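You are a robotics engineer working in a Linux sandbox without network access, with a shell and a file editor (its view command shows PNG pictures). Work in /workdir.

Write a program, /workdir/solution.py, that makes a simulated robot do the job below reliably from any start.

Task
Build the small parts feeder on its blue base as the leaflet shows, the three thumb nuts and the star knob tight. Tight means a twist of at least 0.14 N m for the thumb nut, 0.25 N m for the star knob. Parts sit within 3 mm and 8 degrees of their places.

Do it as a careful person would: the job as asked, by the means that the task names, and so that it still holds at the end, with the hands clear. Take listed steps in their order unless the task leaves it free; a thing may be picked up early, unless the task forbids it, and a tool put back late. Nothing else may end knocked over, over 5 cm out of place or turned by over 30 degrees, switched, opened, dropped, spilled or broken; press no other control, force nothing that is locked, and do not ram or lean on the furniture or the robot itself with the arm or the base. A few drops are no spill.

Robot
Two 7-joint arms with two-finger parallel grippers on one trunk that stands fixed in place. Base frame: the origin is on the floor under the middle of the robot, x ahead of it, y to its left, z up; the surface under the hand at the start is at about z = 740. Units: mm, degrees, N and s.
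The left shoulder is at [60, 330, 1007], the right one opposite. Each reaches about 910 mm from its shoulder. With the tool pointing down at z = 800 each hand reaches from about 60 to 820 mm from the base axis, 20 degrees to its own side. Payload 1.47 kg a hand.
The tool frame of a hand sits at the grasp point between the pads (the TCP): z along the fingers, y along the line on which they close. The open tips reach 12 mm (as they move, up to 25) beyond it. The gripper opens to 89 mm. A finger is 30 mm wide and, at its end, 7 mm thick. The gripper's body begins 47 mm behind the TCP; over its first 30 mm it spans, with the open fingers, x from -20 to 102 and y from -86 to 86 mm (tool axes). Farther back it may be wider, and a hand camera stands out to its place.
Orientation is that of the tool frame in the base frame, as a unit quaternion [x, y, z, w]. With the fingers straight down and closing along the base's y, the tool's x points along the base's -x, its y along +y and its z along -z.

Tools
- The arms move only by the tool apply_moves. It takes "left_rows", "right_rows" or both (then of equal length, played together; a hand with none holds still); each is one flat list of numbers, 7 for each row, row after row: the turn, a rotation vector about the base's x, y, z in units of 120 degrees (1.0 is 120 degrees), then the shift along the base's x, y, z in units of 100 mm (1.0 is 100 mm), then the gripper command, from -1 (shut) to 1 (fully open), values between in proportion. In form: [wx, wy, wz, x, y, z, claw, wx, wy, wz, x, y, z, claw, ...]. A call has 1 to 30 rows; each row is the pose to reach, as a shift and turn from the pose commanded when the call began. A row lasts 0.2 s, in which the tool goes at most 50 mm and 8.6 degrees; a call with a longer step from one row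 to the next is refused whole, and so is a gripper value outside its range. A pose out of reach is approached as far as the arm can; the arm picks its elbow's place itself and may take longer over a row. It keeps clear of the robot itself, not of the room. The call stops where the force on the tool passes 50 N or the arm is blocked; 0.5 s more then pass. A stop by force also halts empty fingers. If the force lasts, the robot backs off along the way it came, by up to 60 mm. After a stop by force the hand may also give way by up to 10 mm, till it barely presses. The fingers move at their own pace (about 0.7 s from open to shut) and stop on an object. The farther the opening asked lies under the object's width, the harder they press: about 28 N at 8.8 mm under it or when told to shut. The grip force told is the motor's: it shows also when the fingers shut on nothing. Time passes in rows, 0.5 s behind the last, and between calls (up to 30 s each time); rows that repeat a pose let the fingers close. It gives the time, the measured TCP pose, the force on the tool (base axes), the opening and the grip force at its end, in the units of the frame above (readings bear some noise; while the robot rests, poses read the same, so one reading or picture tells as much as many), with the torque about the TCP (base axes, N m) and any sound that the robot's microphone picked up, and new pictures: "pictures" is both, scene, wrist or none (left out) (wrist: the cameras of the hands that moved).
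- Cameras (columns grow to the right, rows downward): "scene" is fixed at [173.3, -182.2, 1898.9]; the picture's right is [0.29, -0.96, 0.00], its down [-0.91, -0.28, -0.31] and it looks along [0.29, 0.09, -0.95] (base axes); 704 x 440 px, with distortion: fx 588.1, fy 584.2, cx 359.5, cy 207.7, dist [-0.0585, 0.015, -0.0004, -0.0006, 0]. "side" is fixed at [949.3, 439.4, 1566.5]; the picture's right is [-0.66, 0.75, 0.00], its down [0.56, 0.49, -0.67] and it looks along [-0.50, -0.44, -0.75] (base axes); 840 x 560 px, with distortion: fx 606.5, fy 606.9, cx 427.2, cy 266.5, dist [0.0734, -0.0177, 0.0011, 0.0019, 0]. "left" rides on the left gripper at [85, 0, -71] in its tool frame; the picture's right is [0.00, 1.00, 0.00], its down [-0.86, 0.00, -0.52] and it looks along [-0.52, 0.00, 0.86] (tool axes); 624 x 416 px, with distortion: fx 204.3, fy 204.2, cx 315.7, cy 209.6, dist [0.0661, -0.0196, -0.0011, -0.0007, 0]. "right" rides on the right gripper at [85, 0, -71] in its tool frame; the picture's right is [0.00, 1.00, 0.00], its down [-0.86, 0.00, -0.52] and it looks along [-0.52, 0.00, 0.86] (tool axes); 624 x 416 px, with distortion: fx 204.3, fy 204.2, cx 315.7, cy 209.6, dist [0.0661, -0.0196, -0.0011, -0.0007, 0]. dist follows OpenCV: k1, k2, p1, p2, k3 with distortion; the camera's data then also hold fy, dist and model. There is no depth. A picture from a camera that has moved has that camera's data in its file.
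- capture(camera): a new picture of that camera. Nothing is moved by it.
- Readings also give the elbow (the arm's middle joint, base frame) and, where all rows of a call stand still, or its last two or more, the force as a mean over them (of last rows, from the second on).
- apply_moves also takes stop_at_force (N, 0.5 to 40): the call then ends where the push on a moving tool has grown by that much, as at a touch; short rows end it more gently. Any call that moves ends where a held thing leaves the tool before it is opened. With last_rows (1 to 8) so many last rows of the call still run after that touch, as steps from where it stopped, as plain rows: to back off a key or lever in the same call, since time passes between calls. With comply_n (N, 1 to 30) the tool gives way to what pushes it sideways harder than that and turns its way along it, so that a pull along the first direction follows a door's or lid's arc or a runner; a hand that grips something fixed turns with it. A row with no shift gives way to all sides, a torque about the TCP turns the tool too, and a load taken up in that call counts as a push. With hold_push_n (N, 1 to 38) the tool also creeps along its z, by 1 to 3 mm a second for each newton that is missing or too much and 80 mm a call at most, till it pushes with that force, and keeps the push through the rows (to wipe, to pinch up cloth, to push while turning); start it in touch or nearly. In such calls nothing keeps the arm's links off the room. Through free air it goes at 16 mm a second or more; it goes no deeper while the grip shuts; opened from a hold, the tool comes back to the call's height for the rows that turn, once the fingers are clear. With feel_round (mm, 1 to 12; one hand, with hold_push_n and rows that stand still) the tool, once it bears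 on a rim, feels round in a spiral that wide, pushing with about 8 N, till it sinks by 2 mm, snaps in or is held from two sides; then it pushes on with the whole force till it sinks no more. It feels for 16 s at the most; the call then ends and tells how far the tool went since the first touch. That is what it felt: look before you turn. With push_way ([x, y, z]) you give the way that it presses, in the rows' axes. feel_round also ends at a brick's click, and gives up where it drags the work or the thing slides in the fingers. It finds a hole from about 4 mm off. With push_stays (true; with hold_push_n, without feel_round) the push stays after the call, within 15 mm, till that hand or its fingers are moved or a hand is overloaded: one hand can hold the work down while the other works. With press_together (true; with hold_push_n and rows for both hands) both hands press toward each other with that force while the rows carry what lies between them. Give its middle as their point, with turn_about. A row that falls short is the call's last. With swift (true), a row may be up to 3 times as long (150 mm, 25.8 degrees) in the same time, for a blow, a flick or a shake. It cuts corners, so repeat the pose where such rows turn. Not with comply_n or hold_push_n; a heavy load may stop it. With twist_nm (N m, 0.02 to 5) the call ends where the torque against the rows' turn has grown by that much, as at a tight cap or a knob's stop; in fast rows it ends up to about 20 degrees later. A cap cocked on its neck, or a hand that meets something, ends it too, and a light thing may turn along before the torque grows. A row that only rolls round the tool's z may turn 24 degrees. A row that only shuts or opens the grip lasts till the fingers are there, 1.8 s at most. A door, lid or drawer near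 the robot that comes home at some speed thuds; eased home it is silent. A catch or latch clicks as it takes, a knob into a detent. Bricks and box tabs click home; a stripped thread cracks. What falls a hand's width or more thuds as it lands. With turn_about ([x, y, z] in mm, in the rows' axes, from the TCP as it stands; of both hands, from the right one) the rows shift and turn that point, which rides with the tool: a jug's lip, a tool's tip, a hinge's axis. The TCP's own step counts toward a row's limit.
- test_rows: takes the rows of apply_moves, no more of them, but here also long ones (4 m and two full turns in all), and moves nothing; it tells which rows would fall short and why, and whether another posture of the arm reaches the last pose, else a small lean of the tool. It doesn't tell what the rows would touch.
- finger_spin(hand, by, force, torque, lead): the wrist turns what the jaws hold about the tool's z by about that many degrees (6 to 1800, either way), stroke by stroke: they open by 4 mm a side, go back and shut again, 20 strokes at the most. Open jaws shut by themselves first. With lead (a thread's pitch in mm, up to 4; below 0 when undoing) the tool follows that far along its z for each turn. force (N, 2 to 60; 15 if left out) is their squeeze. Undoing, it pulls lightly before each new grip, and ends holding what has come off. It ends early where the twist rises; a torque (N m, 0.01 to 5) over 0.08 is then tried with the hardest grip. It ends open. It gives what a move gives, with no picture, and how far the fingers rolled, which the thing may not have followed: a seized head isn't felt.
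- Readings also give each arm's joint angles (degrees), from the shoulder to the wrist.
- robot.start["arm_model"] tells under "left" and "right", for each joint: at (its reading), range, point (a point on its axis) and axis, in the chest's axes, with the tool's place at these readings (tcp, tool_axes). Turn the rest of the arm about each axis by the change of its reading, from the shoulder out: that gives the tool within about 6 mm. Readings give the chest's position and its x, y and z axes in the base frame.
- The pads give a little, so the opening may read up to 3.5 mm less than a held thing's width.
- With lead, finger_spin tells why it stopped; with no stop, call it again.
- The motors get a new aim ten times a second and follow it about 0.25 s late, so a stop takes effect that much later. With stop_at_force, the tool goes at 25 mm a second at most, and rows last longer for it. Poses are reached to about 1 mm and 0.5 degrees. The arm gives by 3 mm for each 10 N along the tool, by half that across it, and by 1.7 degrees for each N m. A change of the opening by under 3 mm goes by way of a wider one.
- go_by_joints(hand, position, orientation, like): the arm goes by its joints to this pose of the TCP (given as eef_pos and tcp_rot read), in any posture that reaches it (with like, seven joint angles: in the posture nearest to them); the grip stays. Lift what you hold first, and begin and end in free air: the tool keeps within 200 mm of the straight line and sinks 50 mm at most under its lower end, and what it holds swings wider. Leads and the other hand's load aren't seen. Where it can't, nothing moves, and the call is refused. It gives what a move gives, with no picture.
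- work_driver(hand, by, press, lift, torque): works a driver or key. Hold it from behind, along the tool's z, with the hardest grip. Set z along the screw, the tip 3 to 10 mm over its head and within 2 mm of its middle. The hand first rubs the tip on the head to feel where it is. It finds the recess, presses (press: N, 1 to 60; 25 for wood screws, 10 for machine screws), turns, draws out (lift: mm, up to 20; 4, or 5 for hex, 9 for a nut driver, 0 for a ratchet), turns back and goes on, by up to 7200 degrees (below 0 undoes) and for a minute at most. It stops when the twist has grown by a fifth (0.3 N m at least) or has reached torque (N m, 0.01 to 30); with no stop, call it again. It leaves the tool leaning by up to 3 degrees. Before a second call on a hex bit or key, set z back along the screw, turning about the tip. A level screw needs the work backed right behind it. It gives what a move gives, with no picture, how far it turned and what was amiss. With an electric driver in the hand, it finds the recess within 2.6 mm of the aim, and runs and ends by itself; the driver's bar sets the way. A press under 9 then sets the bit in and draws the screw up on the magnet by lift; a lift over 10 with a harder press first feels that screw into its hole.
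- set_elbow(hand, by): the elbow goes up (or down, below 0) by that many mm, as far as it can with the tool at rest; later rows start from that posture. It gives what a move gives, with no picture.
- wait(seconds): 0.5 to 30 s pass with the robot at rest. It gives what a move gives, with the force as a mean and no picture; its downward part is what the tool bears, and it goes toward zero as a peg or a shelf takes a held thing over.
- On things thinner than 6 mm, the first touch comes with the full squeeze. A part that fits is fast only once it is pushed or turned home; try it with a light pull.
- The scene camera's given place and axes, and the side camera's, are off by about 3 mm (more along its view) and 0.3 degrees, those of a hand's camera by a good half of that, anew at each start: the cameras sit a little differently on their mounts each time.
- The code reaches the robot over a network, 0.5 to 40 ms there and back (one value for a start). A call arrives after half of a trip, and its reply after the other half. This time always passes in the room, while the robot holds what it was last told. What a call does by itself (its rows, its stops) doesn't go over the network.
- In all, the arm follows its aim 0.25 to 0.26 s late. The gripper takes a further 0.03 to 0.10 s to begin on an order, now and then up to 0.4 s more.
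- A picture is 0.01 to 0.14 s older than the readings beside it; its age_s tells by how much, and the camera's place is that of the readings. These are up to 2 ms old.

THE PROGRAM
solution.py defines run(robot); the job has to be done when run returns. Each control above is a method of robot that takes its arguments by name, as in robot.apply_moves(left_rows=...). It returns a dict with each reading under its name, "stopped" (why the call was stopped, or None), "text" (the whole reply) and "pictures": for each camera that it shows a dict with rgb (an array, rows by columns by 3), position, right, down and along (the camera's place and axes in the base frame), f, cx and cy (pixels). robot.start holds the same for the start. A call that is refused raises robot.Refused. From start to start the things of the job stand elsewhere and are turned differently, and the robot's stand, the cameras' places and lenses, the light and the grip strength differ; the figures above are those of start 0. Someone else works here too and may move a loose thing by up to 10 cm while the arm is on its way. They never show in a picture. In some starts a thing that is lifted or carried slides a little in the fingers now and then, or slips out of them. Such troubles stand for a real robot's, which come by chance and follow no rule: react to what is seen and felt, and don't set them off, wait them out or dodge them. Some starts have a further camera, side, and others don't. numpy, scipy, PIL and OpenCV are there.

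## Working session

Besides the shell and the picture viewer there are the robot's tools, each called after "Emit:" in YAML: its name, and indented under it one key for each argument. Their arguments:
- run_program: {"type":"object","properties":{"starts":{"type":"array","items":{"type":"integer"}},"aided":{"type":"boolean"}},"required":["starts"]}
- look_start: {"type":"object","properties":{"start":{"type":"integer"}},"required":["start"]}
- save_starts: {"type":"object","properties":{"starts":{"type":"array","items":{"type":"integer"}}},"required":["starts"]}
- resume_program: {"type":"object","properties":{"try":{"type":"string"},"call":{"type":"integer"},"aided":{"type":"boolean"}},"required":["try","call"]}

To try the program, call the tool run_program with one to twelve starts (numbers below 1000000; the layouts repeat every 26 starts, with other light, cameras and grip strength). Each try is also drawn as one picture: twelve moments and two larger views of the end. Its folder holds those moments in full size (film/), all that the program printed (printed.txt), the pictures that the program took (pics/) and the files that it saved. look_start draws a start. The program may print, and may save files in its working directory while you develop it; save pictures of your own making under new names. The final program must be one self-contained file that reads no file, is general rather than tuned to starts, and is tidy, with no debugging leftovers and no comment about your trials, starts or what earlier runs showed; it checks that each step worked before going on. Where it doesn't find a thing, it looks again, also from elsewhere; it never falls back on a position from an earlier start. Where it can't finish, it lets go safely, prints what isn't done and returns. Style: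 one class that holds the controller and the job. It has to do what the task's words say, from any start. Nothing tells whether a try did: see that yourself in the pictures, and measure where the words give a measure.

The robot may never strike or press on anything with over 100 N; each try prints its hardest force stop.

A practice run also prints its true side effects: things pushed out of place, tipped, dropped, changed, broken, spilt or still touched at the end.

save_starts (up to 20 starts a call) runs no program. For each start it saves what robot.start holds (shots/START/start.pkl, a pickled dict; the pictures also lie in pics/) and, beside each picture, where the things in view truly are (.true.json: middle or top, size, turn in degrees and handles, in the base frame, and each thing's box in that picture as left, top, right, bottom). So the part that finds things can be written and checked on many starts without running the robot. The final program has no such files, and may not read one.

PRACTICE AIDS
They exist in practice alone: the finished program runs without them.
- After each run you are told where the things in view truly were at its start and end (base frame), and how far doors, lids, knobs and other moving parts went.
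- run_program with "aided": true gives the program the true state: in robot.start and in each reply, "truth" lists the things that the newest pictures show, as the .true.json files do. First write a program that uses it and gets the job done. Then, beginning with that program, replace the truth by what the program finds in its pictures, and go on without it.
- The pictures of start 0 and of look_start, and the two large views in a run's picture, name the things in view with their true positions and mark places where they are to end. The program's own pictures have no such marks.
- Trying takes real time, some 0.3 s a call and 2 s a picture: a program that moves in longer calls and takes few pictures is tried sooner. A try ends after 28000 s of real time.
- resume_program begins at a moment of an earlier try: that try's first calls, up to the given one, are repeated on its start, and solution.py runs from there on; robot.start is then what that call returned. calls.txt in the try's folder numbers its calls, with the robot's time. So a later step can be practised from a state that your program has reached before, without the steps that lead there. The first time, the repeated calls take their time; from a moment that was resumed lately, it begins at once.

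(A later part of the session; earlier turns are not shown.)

```bash
cd /workdir; cat src/d_search.py
```

```text
# ---------------------------------------------------------------- finding a model in pictures

SPIRAL = np.arange(160)
DIRECTIONS = (turn(2, 137.508 * SPIRAL) @ turn(1, np.degrees(np.arccos(1 - (SPIRAL + 0.5) / 80))))[:, :, 2]
BENCH = np.array([(170, -680), (980, 680)])
CHANCE_EDGE = 0.12
ROUND = range(0, 360, 30)


def draw_evenly(rows, weights, count):
    """So many rows, picked in proportion to the weights."""
    marks = (np.arange(count) * 0.618034 + 0.3) % 1 * weights.sum()
    return rows[np.searchsorted(np.cumsum(weights), marks)] if len(rows) else np.zeros((count, rows.shape[1]))


def surface_points(model, count):
    return draw_evenly(model.surface[:, :3], model.surface[:, 6], count)


def homogeneous(vectors, last):
    return np.vstack([vectors.T, np.full(len(vectors), last)]).astype(np.float32)


def sketch(model, eye, count, blockers=(), place=pose()):
    """Samples of what an eye sees of a model: surface points, edge points and edge directions; the
    surface points' materials; and the whole area and length that the samples stand for."""
    edges, surface = seen_edges(model, eye, blockers, place), seen_surface(model, eye, blockers, place)
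    length = edges[:, 6] * np.sqrt(1.000001 - dot(edges[:, 3:6], unit(eye - edges[:, :3])) ** 2)
    area = surface[:, 6] * dot(surface[:, 3:6], unit(eye - surface[:, :3]))
    edges, surface = draw_evenly(edges, length, count), draw_evenly(surface, area, count)
    samples = np.array([homogeneous(surface[:, :3], 1), homogeneous(edges[:, :3], 1), homogeneous(edges[:, 3:6], 0)])
    return samples, surface[:, 7].astype(np.int32), np.array([area.sum(), length.sum()])


def aspects(model):
    """The model's sketches from all directions, and their mean area and length."""
    if not model.aspects:
        sketches = [sketch(model, model.centre + way * (300 + model.radius), 64) for way in DIRECTIONS]
        samples, materials, sizes = map(np.array, zip(*sketches))
        model.aspects = samples, materials, sizes, sizes.mean(0)
    return model.aspects


def in_picture(view, poses, samples):
    """Homogeneous picture coordinates of groups of samples, for each pose."""
    return np.moveaxis((view.lens @ inverse(view.pose)[:3] @ poses).astype(np.float32)[:, None] @ samples, 0, 2)


def edge_match(view, points, directions, blur):
    """For each pose, how strongly the picture shows the sampled edges within blur pixels."""
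    columns, rows = points[:2] / np.maximum(points[2], 1)
    x, y = directions[0] - columns * directions[2], directions[1] - rows * directions[2]
    field = edge_field(view, columns, rows, blur)
    return ((field[..., 0] * (y * y - x * x) - 2 * field[..., 1] * x * y) / (x * x + y * y + 1e-6)).mean(1)


def placed(poses, points):
    """Points of a model at each of many poses."""
    return points @ poses[:, :3, :3].transpose(0, 2, 1) + poses[:, None, :3, 3]


def hole_match(model, view, poses):
    """For each pose, how much darker than their rims those of the model's holes look that face the camera."""
    total = 0
    for place, radius in model.holes:
        points = placed(poses, np.vstack([place[:3, 3], polygon(1.7 * radius, 0, 8, place)[1:]]))
        light = sample(view.light, *project(view, points)[:2], cv2.INTER_LINEAR) + 15.0
        contrast = np.tanh(3 * np.log(np.sort(light[:, 1:])[:, 1] / light[:, 0])).clip(-0.2) * (light.min(1) > 15)
        facing = dot(poses[:, :3, :3] @ place[:3, 2], unit(view.pose[:3, 3] - points[:, 0]))
        total += contrast * (2 * facing).clip(0, 1) / len(model.holes)
    return total


def evidence(model, view, poses, samples, materials, sizes, blur):
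    """How well a view bears out a sketch at each pose, and how much of the model it shows."""
    surface, points, directions = in_picture(view, poses, samples)
    scale = view.focal / max(surface[2].mean(), 60)
    bins = sample(view.bins, *surface[:2] / np.maximum(surface[2], 1))
    area, length = np.transpose(sizes / aspects(model)[3]) * min(scale, 1.2) ** 2
    colour, shown = VOTES.take(materials * VOTES.shape[1] + bins).mean(1), (bins > 0).mean(1)
    lines = edge_match(view, points, directions, blur * scale) - CHANCE_EDGE * shown
    holes = hole_match(model, view, poses) if blur < 2.5 else 0
    return 2 * lines * length + (colour + holes) * area, shown * area


def rate(model, poses, views, blur, count=64):
    """The evidence for each of many poses; edges may be about blur mm off."""
    samples, materials, sizes, _ = aspects(model)
    total, centres = np.zeros(len(poses)), poses[:, :3, :3] @ model.centre + poses[:, :3, 3]
    for view in views:
        columns, rows, depth = project(view, centres)
        margin, (height, width) = model.radius * view.focal / depth / 2, view.free.shape
        inside = np.flatnonzero((np.minimum(columns, rows) > -margin)
                                & (np.maximum(columns - width, rows - height) < margin) & (depth > 40))
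        for first in range(0, len(inside), 600):
            chosen = inside[first:first + 600]
            way = (view.pose[:3, 3] - centres[chosen])[:, None] @ poses[chosen, :3, :3]
            side = (way[:, 0] @ DIRECTIONS.T).argmax(1)
            seen = samples[side, ..., :count], materials[side, :count], sizes[side]
            total[chosen] += evidence(model, view, poses[chosen], *seen, blur)[0]
    return total


def judge(model, place, views, blockers=(), blur=0.3):
    """The evidence for one pose with all that hides it taken into account, and how much of it shows."""
    total = np.zeros(2)
    for view in views:
        seen = sketch(model, apply(inverse(place), view.pose[:3, 3]), 256, blockers, place)
        total += np.ravel(evidence(model, view, place[None], *seen, blur))
    return total


def surrounded(model, place, views):
    """How much the table round a thing has the thing's own colour."""
    around = pose(*apply(place, model.centre)[:2], TABLE)
    grid = polygon(model.radius + 8, 0, 32, around)[None]
    return colour_layer(views, model.mark, grid).clip(0).mean() if model.mark else 0


def nearest_views(views, point, count):
    """The views that show a point largest."""
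    views = [view for view in views if sample(view.free, *project(view, point[None])[:2])[0]]
    return sorted(views, key=lambda view: norm(view.pose[:3, 3] - point) / view.focal)[:count]


def spread_over(rotations, anchor, spots):
    """All poses with one of the rotations that put a point of the model at one of the spots."""
    poses = np.tile(np.eye(4, dtype=np.float32), (len(rotations), len(spots), 1, 1))
    poses[..., :3, :3] = rotations[:, None]
    poses[..., :3, 3] = spots - (rotations @ anchor)[:, None]
    return poses.reshape(-1, 4, 4)


def lowest(model, poses):
    """The height of the model's lowest point at each pose."""
    return (poses[..., 2, :3] @ model.corners.T).min(-1) + poses[..., 2, 3]


def distinct(model, poses, scores, count, apart):
    """The best poses that lie so many mm apart from each other."""
    order = np.argsort(scores)[:-4000:-1]
    probes = model.centre + np.eye(3)[0 if model.period in (360, None) else 2:] * model.radius * 0.6
    marks = placed(poses[order], np.vstack([model.centre, probes]))
    chosen, left = [], np.ones(len(order), bool)
    while left.any() and len(chosen) < count:
        chosen.append(left.argmax())
        left &= norm(marks - marks[chosen[-1]]).max(1) > apart
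    return poses[order[chosen]].astype(float)


def climb(model, seeds, views, blurs, freedom, floor=None):
    """Improve poses by rounds of small random changes. Freedom weighs shifts and turns in the base's axes."""
    random = np.random.default_rng(0)
    for blur in blurs:
        size = blur * np.asarray(freedom) * np.repeat([0.8, 70 / model.radius], 3)
        changes = np.array([np.eye(4)] + [twist(vector) for vector in random.normal(size=(47, 6)) * size])
        centres = placed(seeds, model.centre[None])
        trials = changes @ seeds[:, None]
        trials[..., :3, 3] += centres - (changes[:, :3, :3] @ centres[..., None])[..., 0]
        if floor is not None:
            trials[..., 2, 3] += np.maximum(floor - lowest(model, trials), 0)
        scores = rate(model, trials.reshape(-1, 4, 4), views, blur).reshape(len(seeds), -1)
        seeds = trials[np.arange(len(seeds)), scores.argmax(1)]
    return seeds, scores.max(1)


def colour_layer(views, material, grid):
    """How far the views agree that the points of a grid have a material's colour."""
    votes, weights = 0, 0.3
    for view in views:
        columns, rows, depth = project(view, grid)
        bins = sample(view.bins, columns, rows)
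        weight = np.minimum(view.focal / depth, 1) * (bins > 0)
        votes, weights = votes + weight * VOTES[MATERIALS.index(material), bins].clip(-0.3), weights + weight
    return cv2.GaussianBlur(votes / weights, (0, 0), 1.5)


def table_span(views):
    """The near right and the far left corner of the table."""
    grid = grid_over(BENCH, 5, TABLE)
    bare = (colour_layer(views, "table", grid) > 0.05).astype(np.uint8)
    bare = cv2.morphologyEx(bare, cv2.MORPH_OPEN, np.ones((5, 5)))
    xs, ys = grid[0, bare.mean(0) > 0.2, 0], grid[bare.mean(1) > 0.2, 0, 1]
    return np.array([(xs.min(), ys.min()), (xs.max(), ys.max())])


def attitudes(model, tumbled):
    """Rotations to try for a thing that rests on a level surface, or for one that may lean or lie any way."""
    step = min(900 / model.radius, 22.5)
    if model.period is None:
        return turn(2, middles(-12, 12, step)[0])
    if not tumbled:
        return np.vstack([turn(2, middles(0, 360 if pitch % 180 else model.period or 1, step)[0]) @ turn(1, pitch)
                          for pitch in model.rests])
    leans = [turn(1, a) for a in range(0, 181 if model.period < 360 else 360, 30 if model.period else 45)]
    leans += [turn(0, a) for a in (60, 90, 120, -60, -90, -120) if model.period >= 180]
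    return np.array([turn(2, yaw) @ rotation for yaw in middles(0, 360, step)[0] for rotation in leans])


def anchor_of(model):
    """The point of a model that is searched for: the middle of its marking colour, or its centre."""
    if not model.mark:
        return model.centre
    marked = model.surface[model.surface[:, 7] == MATERIALS.index(model.mark)]
    return np.average(marked[:, :3], 0, marked[:, 6])


def likely_spots(model, views, area, others, count, heights=(0,)):
    """The likeliest places for a model's anchor, if it rests at one of the heights above the table."""
    anchor = anchor_of(model)
    if model.mark:
        levels = np.unique(np.add.outer(heights, range(6, 50, 8)) // 8 * 8 + 6)
        grids = np.array([grid_over(area, 3, TABLE + level) for level in levels])
        layers = [colour_layer(views, model.mark, grid) for grid in grids]
        layers = np.array([layer - cv2.blur(layer, (35, 35)).clip(0) for layer in layers])
        marked = grids[layers > 0.02]
        gaps = distance(others, marked)
        layers[layers > 0.02] *= (gaps > 1) & (np.minimum(gaps, marked[:, 2] - TABLE) < 50)
        best = layers.max(0)
        peaks = (layers == best) & (best == cv2.dilate(best, np.ones((9, 9)))) & (best > 0.02)
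        spots = grids[peaks][np.argsort(-layers[peaks])]
    else:
        step = np.clip(model.radius / 9, 4, 14)
        grid = np.vstack([grid_over(area, step, TABLE + anchor[2] + z).reshape(-1, 3) for z in heights])
        grid = grid[np.minimum(distance(others, grid), grid[:, 2] - TABLE) < anchor[2] + 20]
        fixture = model.period is None
        poses = spread_over(attitudes(model, False)[::2] if fixture else np.eye(3)[None], anchor, grid)
        probes = placed(poses, surface_points(model, int(model.radius / 10)))
        inside = distance(others, probes.reshape(-1, 3)).reshape(len(poses), -1) < (4 if fixture else -1)
        poses = poses[inside.mean(1) < 0.15]
        scores = rate(model, poses, views, step * 0.4, 40 if fixture else 16)
        seeds = distinct(model, poses, scores, 40 + 4 * count, 2 * step)
        seeds, scores = climb(model, seeds, views, step * np.array([0.5, 0.3]), (1, 1, 0, 0, 0, fixture))
        poses = distinct(model, seeds, scores, count, model.radius / 3)
        spots = poses[:, :3, :3] @ anchor + poses[:, :3, 3]
    return spots[distance(others, spots) > -1][:count]


def best_along(model, place, views, moves, count):
    """Of a series of turns or slides, those at which the few features that tell them apart match best."""
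    edges, surface = model.edges, model.surface
    way = unit(apply(inverse(moves[0]) @ moves[1], edges[:, :3]) - edges[:, :3])
    edges = draw_evenly(edges, edges[:, 6] * (np.abs(dot(way, edges[:, 3:6])) < 0.9) * (norm(edges[:, 7:10]) == 0), 150)
    boxes = [s for s in model.solids if s.kind == "box" and s.drawn]
    surface = surface[(surface[:, 5] > 0.9) & (distance(boxes, surface[:, :3]) < 0.1)]
    samples = np.array([homogeneous(edges[:, :3], 1), homogeneous(edges[:, 3:6], 0)])
    poses, total = place @ np.array(moves), 0
    for view in views:
        scale = view.focal / norm(view.pose[:3, 3] - apply(place, model.centre))
        match = edge_match(view, *in_picture(view, poses, samples), scale * model.radius ** 0.5 / 8)
        match += hole_match(model, view, poses)
        if len(surface) and model.period:
            bins = sample(view.bins, *project(view, placed(poses, surface[:, :3]))[:2])
            match += 0.3 * VOTES[surface[:, 7].astype(int), bins].mean(1)
        total += min(scale, 1.2) ** 2 * match
    return distinct(model, poses, total, count, 8)


def off_rest(model, place):
    """How far a pose leans from the nearest pitch at which the model can rest."""
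    return min((lean(place) - pitch for pitch in model.rests), key=abs)


def polish(model, place, views, blockers, tumbled):
    """Refine a loose thing's pose, and set it at a resting pitch if it is near one."""
    reaches = (12, 8, 6, 4) * (model.period is None) + (3, 2, 1.5, 1, 0.7)
    if tumbled:
        place = refine(model, place, views, reaches, (8, 8, 8, 15, 15, 0.01 if model.period == 0 else 15), blockers)
    if abs(off_rest(model, place)) > min(9, 200 / model.radius):
        return place
    pitch = lean(place) - off_rest(model, place)
    rotation = swing(place[:3, 2], turn(2, bearing(place[:3, 2])) @ turn(1, pitch)[:, 2]) @ place[:3, :3]
    place = frame(rotation, apply(place, model.centre)) @ pose(*-model.centre)
    spin = 0.01 if model.period == 0 and abs(rotation[2, 2]) > 0.99 else 15
    leeway = (8, 8, 0.3 if model.period is None else 8, 0.3, 0.3, spin)
    return refine(model, place, views, reaches, leeway, blockers, pivot=frame(rotation.T, model.centre))


def floating(model, place, others):
    """How far a pose lies above the table or the broad solid that would bear it, or below that; 5 mm at the most."""
    points = apply(place, model.corners)
    low, drops = points[:, 2].min(), np.linspace(-5, 5, 41)
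    feet = points[points[:, 2] < low + 1.5] - drops[:, None, None] * (0, 0, 1)
    inside = distance([s for s in others if s.size[1] > 5], feet.reshape(-1, 3)).reshape(len(drops), -1) < 0
    borne = (inside.mean(1) > 0.25) | (low - drops < TABLE) | (drops == 5)
    return 0 if borne[0] and low > TABLE + 9 else drops[borne.argmax()]


def overlap(model, place, others):
    """The share of a model that lies inside other solids."""
    rows = draw_evenly(model.surface, model.surface[:, 6], 80)
    return (distance(others, apply(place, rows[:, :3] - rows[:, 3:6])) < 0).mean()


def doubt(model, place, others):
    """What speaks against a pose by itself: it floats, is sunk into something, or leans where it could rest."""
    leaning = (abs(off_rest(model, place)) > 2) * (0.05 if len(model.rests) == 1 else 0.25)
    upside_down = 0.1 * (lean(place) > 120 and model.period > 0)
    sunk = 5 * max(overlap(model, place, others) - 0.3, 0)
    return max(abs(floating(model, place, others)) - 0.7, 0) * 1.6 / model.radius + leaning + upside_down + sunk


def placings(model, spot, step, tumbled):
    """Poses to try with a model's anchor near a spot."""
    window = np.outer((-1, 1), (1, 1)) * step * (1 + (model.radius > 35))
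    poses = spread_over(attitudes(model, tumbled), anchor_of(model), spot + grid_over(window, step, 0).reshape(-1, 3))
    poses[:, 2, 3] += (TABLE - lowest(model, poses)).clip(0)
    return poses


def scattered(model, place, count):
    """Poses in which a part may have come to lean near a pose; a third of them lie farther off."""
    random, wide = np.random.default_rng(0), np.arange(count)[:, None] % 3 == 0
    spins = Rotation.from_rotvec(random.normal(size=(count, 3)) * (13, 13, 12) * (1 + 1.5 * wide), degrees=True)
    poses = spread_over(spins.as_matrix() @ place[:3, :3], model.centre, apply(place, [model.centre]))
    poses[:, :3, 3] += random.uniform(-1, 1, (count, 3)) * (1, 1, 0.65) * (3 + 0.3 * model.radius) * (1 + 0.6 * wide)
    return poses


def candidates(model, spot, views, others, tumbled, last=None):
    """A few refined poses that match well with the model's anchor near a spot, or near its last pose."""
    anchor, step, small = anchor_of(model), np.clip(model.radius / 7, 4, 12), model.radius < 60
    if last is None:
        poses, count = placings(model, spot, step, tumbled), 3 if tumbled else 1 + len(model.rests)
        rough, samples, blurs = 0.5, 24, (0.5, 0.4, 0.3, 0.2)
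    else:
        poses, count = scattered(model, last, int(500 * model.radius)), 3 if small else 12
        rough, samples, blurs = 0.33, 64, (0.42, 0.33, 0.25, 0.17, 0.12)
    seeds = distinct(model, poses, rate(model, poses, views, step * rough, samples), 5 * count, step * 1.2)
    freedom = (1, 1, small or tumbled, tumbled, tumbled, 1)
    seeds, scores = climb(model, seeds, views, step * np.array(blurs), freedom, TABLE - 1)
    places = [polish(model, seed, views, others, tumbled) for seed in distinct(model, seeds, scores, count, 3)]
    if model.period is None:
        for way in ((0, 1), (1, 0)):
            slides = [pose(*np.multiply(way, length)) for length in range(-200, 200, 2)]
            places += [polish(model, best_along(model, place, views, slides, 1)[0], views, others, False)
                       for place in places[-2:]]
    elif model.mark:
        flip = pose(*anchor, roll=180) @ pose(*-anchor)
        places += [polish(model, place @ flip, views, others, tumbled)
                   for place in places[:2] if tumbled or len(model.rests) > 1]
    elif model.period:
        turns = [pose(yaw=angle) for angle in range(model.period)]
        places.sort(key=lambda place: -judge(model, place, views, others)[0] if tumbled else 0)
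        places += [polish(model, turned, views, others, tumbled)
                   for place, count in zip(places, (3, 1)) for turned in best_along(model, place, views, turns, count)]
    return places


def likeliest(model, places, views, others):
    """The pose that the views bear out best, and how well they agree with it."""
    ratings = np.array([judge(model, place, views, others) for place in places])
    doubts = np.array([doubt(model, place, others) for place in places])
    best = np.argmax(ratings[:, 0] - doubts * ratings[:, 1].max())
    total, shown = ratings[best]
    return places[best], total / (shown + 0.3) - doubts[best] - surrounded(model, places[best], views)


def find_at(model, spot, views, others, last=None):
    """The best pose for a model whose anchor is near a spot, and how well the pictures agree with it.
    Given its last known pose, this is tried too, and even a large part is allowed to lean."""
    views = nearest_views(views, spot, 7 if model.period is not None else 16)
    places = candidates(model, spot, views, others, False)
    if model.mark or last is not None:
        places += candidates(model, spot, views, others, True, None if model.mark else last)
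    if last is not None:
        places.append(polish(model, last, views, others, abs(off_rest(model, last)) > 2))
    return likeliest(model, places, views, others)
```

```bash
cd /workdir; cat src/n_look.py; cat src/e_job.py
```

```text
    # ------------------------------------------------------------ looking

    def picture(self, camera):
        """A raw view, with the solids of the robot that may cover parts of it."""
        view = bare_view(camera, self.robot.capture(camera=camera)["pictures"][camera])
        if camera in HANDS:
            view.given = shifted(view.given, self.tool(camera)[:3, 3] - (view.given @ inverse(HAND_CAMERA))[:3, 3])
        view.pose, view.covers = view.given @ self.mounts[camera], []
        for hand in HANDS:
            view.covers += moved(gripper(round(self.opening(hand)))[:10 if hand == camera else None], self.tool(hand))
            bends = skeleton(hand, self.joints(hand))[0]
            view.covers += [ring(0, 85, (-50, norm(b - a) + 50), "white", frame(swing((0, 0, 1), b - a), a))
                            for a, b in zip(bends, bends[1:]) if hand != camera]
        return view

    def snap(self):
        """A view from the working hand, once it rests and, if it is empty, has opened."""
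        self.set_claw(self.claw[self.hand] if self.held else OPEN)
        return develop(self.picture(self.hand), self.tints[self.hand])

    def sweep(self, places):
        """Raw views from places given for the left hand; the right one takes their mirror images."""
        views = []
        for hand in (self.hand, OTHER[self.hand]):
            self.use(hand)
            for x, y, tilt in places:
                for z in range(945, 1100, 50):
                    if self.visit(facing_out(x, -SIDE[hand] * y, z, tilt), 25):
                        self.stay()
                        views.append(self.picture(hand))
                        break
        self.park()
        return views + [self.picture(camera) for camera in self.mounts if camera not in HANDS]

    def overview(self, aside=0):
        """New views of the whole table."""
        near, far = self.area[0, 0] + 130 + aside, min(self.area[0, 0] + 330 + aside, 690)
        outer, inner = 400 - aside, 130 - aside
        views = self.sweep([(near, outer, 0), (far, outer, 22), (far, inner, 22), (near, inner, 0)])
        return [develop(view, self.tints[view.camera]) for view in views]

    def look_at(self, thing, count):
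        """Close views of a thing from directions well apart."""
        point, points = apply(thing.pose, thing.model.centre), apply(thing.pose, surface_points(thing.model, 24))
        balls, cloud, blockers = np.vstack([hand_balls(OPEN), self.load_balls()]), self.cloud(), self.solids(thing)
        reach = max(105 + thing.model.radius, FLOOR + 105 - point[2])
        places, costs = map(np.array, zip(*vantages(self.hand, point, reach)))
        eyes, views = (places @ HAND_CAMERA)[:, :3, 3], []
        for _ in range(count):
            here, options = self.aim[self.hand], []
            guesses = costs + norm(places[:, :3, 3] - here[:3, 3]) / 300
            guesses += angle_between(places[:, :3, 0], here[:3, 0]) / 70
            for view in views:
                guesses += np.maximum(55 - angle_between(eyes - point, view.pose[:3, 3] - point), 0) / 8
            for index in np.argsort(guesses):
                joints = posture(self.hand, places[index])
                if joints is not None and self.room(joints, balls, cloud) > 18:
                    covered = hidden(blockers + moved(gripper(OPEN)[:10], places[index]), points, eyes[index]).mean()
                    change = np.abs(joints - self.joints()).max()
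                    options.append((guesses[index] + 5 * covered + strain(joints) / 3 + change / 120, index))
                if len(options) == 30:
                    break
            if any(self.travel(places[index], 1 + rank // 2) for rank, (_, index) in enumerate(sorted(options)[:4])):
                views.append(self.snap())
        return views or [self.snap()]

    def spot(self, name, views, area, count=1, heights=(0,)):
        """New things of one kind that the views may show, the likeliest first."""
        model, others, found, things = SHAPES[name], self.solids(), [], []
        for spot in likely_spots(model, views, area, others, count + 9, heights):
            found.append(find_at(model, spot, views, others))
            things = []
            for place, quality in sorted(found, key=lambda pair: -pair[1]):
                centre = apply(place, model.centre)
                if all(norm(centre - apply(other.pose, model.centre)) > 0.6 * model.radius for other in things):
                    things.append(new_thing(name, grounded(model, place), quality))
            if len(found) > count and sum(thing.quality > 0.95 for thing in things) >= count:
                break
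        return things

    def calibrate(self, views):
        """Correct the mounts of the hands' cameras, and the place of the base, by views of it from all round."""
        close = []
        for hand in (self.hand, OTHER[self.hand]):
            self.use(hand)
            target = apply(self.base.pose, (0, 0, 34))
            outward = pose(yaw=bearing(target - SHOULDER[hand]))
            for yaw, tilt, reach in ((-130, 0, 230), (-45, -15, 200), (45, -15, 230), (130, 0, 200)):
                for extra, farther in itertools.product((0, -15, -30), (0, 40)):
                    turned = outward @ pose(pitch=extra) @ pose(yaw=180 + yaw) @ pose(pitch=tilt) @ DOWN
                    if self.visit(shifted(turned, target - apply(turned @ HAND_CAMERA, (0, 0, reach + farther))), 5):
                        close.append(self.snap())
                        break
        model = self.base.model
        starts = spread_over(self.base.pose[None, :3, :3], np.zeros(3),
                             grid_over(self.base.pose[:2, 3] + [(-20, -20), (20, 20)], 2, TABLE).reshape(-1, 3))
        start = starts[rate(model, starts, close, 2).argmax()].astype(float)
        self.base.pose = refine(model, start, close, (4, 3, 2, 1.5, 1, 0.7, 0.7), (20, 20, 0.1, 0.2, 0.2, 20),
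                                mounts=self.mounts)
        fixed = [view for view in views if view.camera not in HANDS]
        refine(model, self.base.pose, fixed, (12, 8, 5, 3, 2, 1), (0.01,) * 6, mounts=self.mounts)
        for view in views:
            view.pose = view.given @ self.mounts[view.camera]
        return close

    def find_base(self):
        """Look over the table, again from other places if need be, until the base is seen. Gives the views."""
        for aside in (0, 70, -70):
            views = self.sweep([(340, 400 - aside, 0), (400, 130 - aside, 15)])
            for camera in self.mounts:
                self.tints[camera] = np.median([table_colour(view) for view in views if view.camera == camera], 0)
            views = [develop(view, self.tints[view.camera]) for view in views]
            self.area = table_span(views)
            for base in self.spot("feeder base", views, self.area):
                if base.quality > PARTS[base.name].sure:
                    self.base, self.things = base, [base]
                    return views
        raise RuntimeError("the feeder base is not to be found")

    def survey(self):
        """Find the table, the base, the fixtures and all parts. A doubtful part is marked for a closer look."""
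        self.use(OTHER[self.hand])
        views = self.find_base()
        self.things += self.spot("leaflet", views, self.area)[:1]
        views = self.calibrate(views) + self.overview()
        self.area = table_span(views)
        self.things[1:] = []
        self.things += self.spot("leaflet", views, self.area)[:1]
        doubtful = []
        for name in SEARCH_ORDER:
            count, area, heights = max(1, sum(step.name == name for step in STEPS)), self.area, (0,)
            if name == "clamp washer":
                area, heights = (self.named("holders")[0].pose @ WASHER_POST)[:2, 3] + [(-8, -8), (8, 8)], (16,)
            found = self.spot(name, views, area, count, heights)
            found += [new_thing(name, self.base.pose, 0) for _ in range(count + 1)]
            self.things += found[:count]
            doubtful += [thing for thing in found[:count] if name in PARTS
                         and thing.quality < max(PARTS[name].sure, found[count].quality + 0.25)]
        for thing in doubtful:
            thing.lost = True

    def named(self, name):
        return [thing for thing in self.things if thing.name == name]

    def match(self, thing, views, *more):
        """How well views agree with a thing's pose, and how much of it shows past the others and more solids."""
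        total, shown = judge(thing.model, thing.pose, views, self.solids(thing) + list(more), 0.8)
        return total / (shown + 0.1), shown

    def gone(self, thing, views, *more):
        quality, shown = self.match(thing, views, *more)
        return shown > 0.6 and quality < 0.1

    def audit(self, views, point):
        """Mark the loose parts round a point as lost that the views show to be gone from their places."""
        for thing in self.loose():
            if not (thing.lost or thing.checked) and norm(thing.pose[:3, 3] - point) < 150 + thing.model.radius:
                thing.lost = self.gone(thing, views)

    def lose(self, thing, place):
        """Note that a thing has fallen from a pose, and where it would land."""
        points, others = surface_points(thing.model, 200), self.solids(thing)
        while lowest(thing.model, place) > TABLE + 2 and (distance(others, apply(place, points)) < 0).mean() < 0.02:
            place = raised(place, -3)
        thing.pose, thing.lost = place, True
        self.shaken |= norm(place[:2, 3] - self.base.pose[:2, 3]) < 130 + thing.model.radius

    def inspect(self, thing):
        """Look closely at a thing and correct its pose, or mark it as lost. Gives the views."""
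        model, anchor = thing.model, apply(thing.pose, anchor_of(thing.model))
        views = self.look_at(thing, 2 + (thing.lost or lean(thing.pose) > 9 or thing.name == "thumb nut"))
        place, thing.quality = find_at(model, anchor, views, self.solids(thing), thing.pose)
        thing.lost, thing.checked = thing.quality < PARTS[thing.name].sure, True
        if not thing.lost and thing is self.base:
            self.move_feeder(grounded(model, place) @ inverse(thing.pose))
        elif not thing.lost:
            thing.pose = squared(model, grounded(model, place))
        return views

    def locate(self, thing):
        """Make sure of a loose thing's pose; where it is gone, search near by and then everywhere. One that
        stays hidden is kept clear of where it was last, and is looked for again when it is needed."""
        last, views = thing.pose, self.inspect(thing)
        self.audit(views, last[:3, 3])
        for aside in (None, 0, 60, -40):
            if not thing.lost:
                return
            area = np.clip(last[:2, 3] + [(-160, -160), (160, 160)], *self.area) if aside is None else self.area
            views = views if aside is None else self.overview(aside)
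            for guess in self.spot(thing.name, views, area, 1, self.levels(area)):
                if thing.lost and guess.quality > PARTS[thing.name].sure / 3:
                    change = guess.pose @ inverse(thing.pose)
                    for moving in self.feeder() if thing is self.base else [thing]:
                        moving.pose = change @ moving.pose
                    self.use(self.nearest_hand(thing.pose))
                    self.inspect(thing)
        if thing.lost and thing.name in (self.base.name, self.open_steps()[0].name):
            raise RuntimeError(f"the {thing.name} is not to be found")
        if thing.lost:
            thing.pose, thing.lost = last, False

    def levels(self, area):
        """The heights above the table at which a loose thing may rest in an area."""
        tops = {"feeder base": 34, "drive plate": 7, "feeder bowl": 4}
        return [0] + [thing.pose[2, 3] + tops[thing.name] - TABLE for thing in self.feeder()
                      if thing.name in tops and norm(np.clip(thing.pose[:2, 3], *area) - thing.pose[:2, 3]) < 80]

    def feeder(self):
        return [self.base] + [thing for thing in self.things if thing.step]

    def track(self, carrier, views, *more):
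        """Correct the place of the whole feeder by views of one of its large parts."""
        place = refine(carrier.model, carrier.pose, views, (2.5, 1.5, 1, 0.7), (0.7, 0.7, 0.02, 0.02, 0.02, 0.5),
                       self.solids(carrier) + list(more))
        self.move_feeder(place @ inverse(carrier.pose))

    def move_feeder(self, change):
        for thing in self.feeder():
            thing.pose = change @ thing.pose

    def nearest_hand(self, place):
        return min(HANDS, key=lambda hand: norm(place[:3, 3] - SHOULDER[hand]) - 60 * (hand == self.hand))


# ---------------------------------------------------------------- grips and steps

QUARTERS = range(0, 360, 90)
PITCHES = range(-180, 180, 15)


def pinch(point, width, yaw, depth, pitch=0, shift=0, cost=0, fits=False, roll=0):
    """A tool pose in a part's frame. The pads close on a point, with the tips so deep beyond it and their
    middle shifted aside. Only a grip that fits is used to put the part into the feeder."""
    tool = pose(*point, yaw=yaw, roll=roll) @ pose(pitch=pitch) @ DOWN @ pose(x=shift, z=depth - tip_depth(width))
    return Record(pose=tool, point=np.array(point, float), width=width, yaw=yaw, fits=fits,
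                  cost=cost + (shift / 10) ** 2)


def from_above(point, width, yaws, depths, shifts=(0,), cost=0, pitches=(0, -12, 12, -25, 25)):
    return [pinch(point, width, yaw, depth, pitch, shift, cost + 0.5 * (depths[0] - depth) + abs(pitch) / 4, True)
            for yaw in yaws for depth in depths for shift in shifts for pitch in pitches]


def from_all_sides(point, width, yaws, depths=(9, 6, 4), cost=0):
    return [pinch(point, width, yaw, depth, pitch, shift, cost + 0.4 * (depths[0] - depth))
            for yaw in yaws for depth in depths for pitch in PITCHES for shift in (0, -6, 6, -11, 11)]


def when_lying(point, width, yaws, roll=0):
    """Shallow grips for drawing a lying part out of a tight place; rolled by 90 degrees, they close on its ends."""
    return [pinch(point, width, yaw, depth, pitch, shift, 3 - 0.4 * depth, roll=roll)
            for yaw in yaws for depth in (5, 2, -0.5) for pitch in PITCHES[::2] for shift in (0, -6, 6, -11, 11)]


def by_a_corner(point, width):
    """Slanted grips for a thin part that lies close under something; a corner of each pad takes hold."""
    return [pinch(point, width, yaw, 0.4, pitch, np.sign(pitch) * (PAD - 0.5), abs(pitch) / 15)
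            for yaw in range(0, 360, 15) for pitch in (-52, -45, -37, -30, -15, 15, 30, 45)]


def by_the_rim(radius, height, wall, bearings, depths):
    return [grip for angle in bearings for grip in from_above(
        turn(2, angle) @ (radius, 0, height), wall, (angle + 90, angle - 90), depths)]


def tool_grips(reach, height):
    """Grips for a track tool whose arm ends so far from its body's middle, at that height."""
    return (from_above((0, 0, 28), 18, (0,), (8, 4.5), (4.5, 8))
            + from_above((0, 0, 28), 18, (180,), (8, 4.5), (-4.5, -8))
            + from_all_sides((0, 0, 24), 18, (0, 180))
            + from_all_sides(((reach - 9) / 2, 0, height), reach + 9, (90, 270), cost=1)
            + when_lying((0, 0, 17), 34, (0, 180), 90) + when_lying((0, 0, 4), 18, (90, 270)))


def part(grips, entry, sure, short=0, push=0, leans=(0,), **thread):
    """How a part is handled. Entry is the height above its seat at which it meets its counterpart, and
    short the height at which a thread or the fingers stop it. Sure is the match that confirms it in close
    pictures, push the force that seats it, and leans are those at which it may be let go on the table.
    A threaded part also has its tight twist, and the squeeze and the opening with which it is run down."""
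    return Record(grips=grips, entry=entry, sure=sure, short=short, push=push, leans=leans, thread=thread)


PARTS = {
    "feeder base": part([], entry=0, sure=0.6),
    "magnet coil": part(
        from_above((0, 0, 60), 20, (0, 180), (5.5, 2)) + from_above((0, 0, 60), 26.6, (90, 270), (5.5, 2), cost=1)
        + from_all_sides((0, 0, 11), 35.4, (0, 180)) + from_all_sides((0, 0, 11), 43.4, (90, 270)),
        entry=10, sure=0.5, push=10),
    "spring pack": part(
        from_above((7.2, 0, 63), 22, (0, 180), (9, 5), (0, -6, 6))
        + from_above((7.2, 0, 63), 20, (90, 270), (6,), cost=1)
        + from_all_sides((7.2, 0, 63), 22, (0, 180)) + from_all_sides((7.2, 0, 63), 20, (90, 270))
        + when_lying((0, 0, 8), 33, (90, 270)) + when_lying((7.2, 0, 63), 20, (90, 270)),
        entry=10, sure=0.25, push=10),
    "drive plate": part(
        from_above((0, 0, 22), 41.5, ROUND, (9, 7)) + from_all_sides((0, 0, 22), 41.5, ROUND, (6,)),
        entry=19, sure=1.1, push=10),
    "thumb nut": part(
        from_above((0, 0, 9), 19, ROUND, (3, 1.5), pitches=(0,)) + from_all_sides((0, 0, 9), 19, ROUND, (6, 4))
        + when_lying((0, 0, 7.4), 14.7, (0, 180), 90) + when_lying((0, 0, 9), 19, QUARTERS),
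        entry=12, sure=0.75, short=8, leans=(0, 15, 90, 105), tight=0.14, squeeze=10, opening=27),
    "drive cover": part(by_the_rim(80.7, 79, 3.5, ROUND, (8,)), entry=10, sure=0.7, short=7),
    "feeder bowl": part(
        by_the_rim(80, 29, 4, (*range(60, 160, 20), 207, 270, 335), (15, 11, 7, 1)), entry=4.5, sure=0.9),
    "centre cone": part(
        from_above((0, 0, 5), 54, ROUND, (3, 0)) + from_all_sides((0, 0, 6.5), 54, ROUND, (7, 3)),
        entry=37, sure=0.9, push=6, leans=(0, 15, 90, 105)),
    "clamp washer": part(
        from_above((0, 0, 1.5), 27.8, ROUND, (4.5, 1), (0, -6, 6)) + by_a_corner((0, 0, 1.5), 27.8),
        entry=19, sure=0.4, short=4),
    "star knob": part(
        from_above((0, 0, 23), 37.8, range(0, 360, 60), (8,), pitches=(0,))
        + from_all_sides((0, 0, 23), 37.8, range(0, 360, 60)),
        entry=16, sure=0.35, short=12.5, leans=(0, 90, 105), tight=0.25, squeeze=4.5, opening=50),
    "light gate": part(tool_grips(34.2, 25), entry=16, sure=0.6, push=15),
    "air jet": part(tool_grips(25.5, 26), entry=16, sure=0.6, push=15),
    "track wiper": part(tool_grips(27, 22), entry=16, sure=0.6, push=15),
}
# The leaflet's steps: each part, the thing that carries it, and its seat in that thing's frame.
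STEPS = [Record(name=name, carrier=carrier, seat=seat) for name, carrier, seats in (
    ("magnet coil", "feeder base", [pose(z=24)]),
    ("spring pack", "feeder base", [raised(pocket, 24) for pocket in POCKETS]),
    ("drive plate", "feeder base", [pose(z=94)]),
    ("thumb nut", "drive plate", [raised(pocket @ STUD, 7) for pocket in POCKETS]),
    ("drive cover", "feeder base", [pose(z=24)]),
    ("feeder bowl", "drive plate", [pose(z=34)]),
    ("centre cone", "feeder bowl", [pose(z=4)]),
    ("clamp washer", "feeder bowl", [pose(z=22)]),
    ("star knob", "feeder bowl", [pose(z=25)]),
    *((name, "feeder bowl", [raised(LUGS[name], 24) @ pose(yaw=180)]) for name in LUGS)) for seat in seats]
SEARCH_ORDER = ["drive cover", "feeder bowl", "drive plate", "holders", "magnet coil", "spring pack", "light gate",
                "track wiper", "air jet", "thumb nut", "centre cone", "star knob", "clamp washer"]
WASHER_POST = pose(z=16)


def facing_out(x, y, z, tilt=0):
    """A tool pose with the camera on the far side, the fingers tilted away from the robot."""
    return pose(x, y, z, pitch=-tilt) @ pose(yaw=180) @ DOWN


def pressing(force):
    """The options for rows that keep a downward push."""
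    return dict(hold_push_n=force, push_way=[0, 0, -1])


def new_thing(name, place, quality):
    """A thing in the room. Its pose is stale while it is lost; it is checked if it has had a close look
    since anything was last picked up; its step is set once it is built in."""
    return Record(name=name, model=SHAPES[name], pose=place, quality=quality, lost=False, checked=False,
                  step=None, grip=None, taken=None, grasp=None)


def alike(model, place):
    """The poses in which a model looks as it does at a pose."""
    return [place @ pose(yaw=angle) for angle in range(0, 360, model.period or 30)]


def nearest_alike(model, place, other):
    """Of all poses in which a model looks as it does at a pose, the one nearest to another."""
    yaw = bearing(place[:3, :2].T @ other[:3, 0])
    return place @ pose(yaw=round(yaw / model.period) * model.period if model.period else yaw)


def grounded(model, place):
    """A pose set down on the table or a holder, if it is within a picture's error of that."""
    gaps = TABLE + np.array([0, 8, 16]) - lowest(model, place)
    return raised(place, gaps[np.abs(gaps) < 2.5].sum())


def squared(model, place):
    """A pose that looks the same, with a round thing's y axis level."""
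    return place @ pose(yaw=bearing(place[2, :2])) if model.period == 0 and 9 < lean(place) < 171 else place


def flattened(place):
    """A pose at the origin, turned the shortest way until one of its axes is plumb."""
    axis = place[:3, np.abs(place[2, :3]).argmax()]
    return frame(swing(axis, (0, 0, np.sign(axis[2]))) @ place[:3, :3], (0, 0, 0))


def workable(tool):
    """Whether the fingers point downward and close along a nearly level line."""
    return tool[2, 2] < -0.17 and abs(tool[2, 1]) < 0.6


def free_roll(hand, joints, tool, opening, cloud):
    """The least and the greatest roll that an open hand can make at a pose, 150 degrees apart at the most."""
    points = apply(inverse(tool), cloud.data[norm(cloud.data - tool[:3, 3]) < 250])

    def free(roll):
        return abs(joints[6] + SIDE[hand] * roll) < 165 and finger_room(opening, points @ turn(2, roll)) > 3

    low, high = (way * len(list(itertools.takewhile(free, way * np.arange(1, 16)))) for way in (-10, 10))
    low = max(low, min(-70, high - 150))
    return low, min(high, low + 150)


def cheaper(best, pickup, leave, goal, fits, extra=0):
    """The better of a move and a new one, which takes a thing by that pickup and leaves it at the goal."""
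    if leave is None:
        return best
    cost = pickup.cost + leave.cost + extra + np.abs(leave.joints - pickup.take.joints).max() / 150
    if best and best.cost <= cost:
        return best
    return Record(**{**vars(pickup), "cost": cost}, leave=leave, goal=goal, fits=fits)


def vantages(hand, point, reach):
    """Tool poses whose camera has a point well in its picture from about so far off, and a cost for each."""
    outward = bearing(point - SHOULDER[hand])
    rotations = [(turn(2, outward) @ turn(1, -tilt) @ turn(2, yaw) @ DOWN[:3, :3], tilt)
                 for tilt in (0, 20, 40) for yaw in range(0, 360, 45)]
    ways = [turn(2, outward + angle) @ turn(1, slant)[:, 2] for slant in (15, 30, 45) for angle in ROUND]
    return [(frame(rotation, point + way * reach * far - rotation @ HAND_CAMERA[:3, 3]), tilt / 30 + 4 * (far - 1))
            for rotation, tilt in rotations for way in ways for far in (1, 1.25, 1.6, 2.1)
            if way @ rotation @ HAND_CAMERA[:3, 2] < -0.85]


class FeederBuilder:
    """Looks, plans and moves; build() does the job."""

    def __init__(self, robot):
        self.robot, self.reading = robot, dict(robot.start)
        self.aim = {hand: self.tool(hand) for hand in HANDS}
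        self.claw = dict.fromkeys(HANDS, OPEN)
        self.mounts = {camera: np.eye(4) for camera in robot.start["pictures"]}
        self.tints = {}
        self.things, self.failures = [], []
        self.base = self.held = None
        self.hand = HANDS[0]
        self.area, self.shaken = BENCH, False
```

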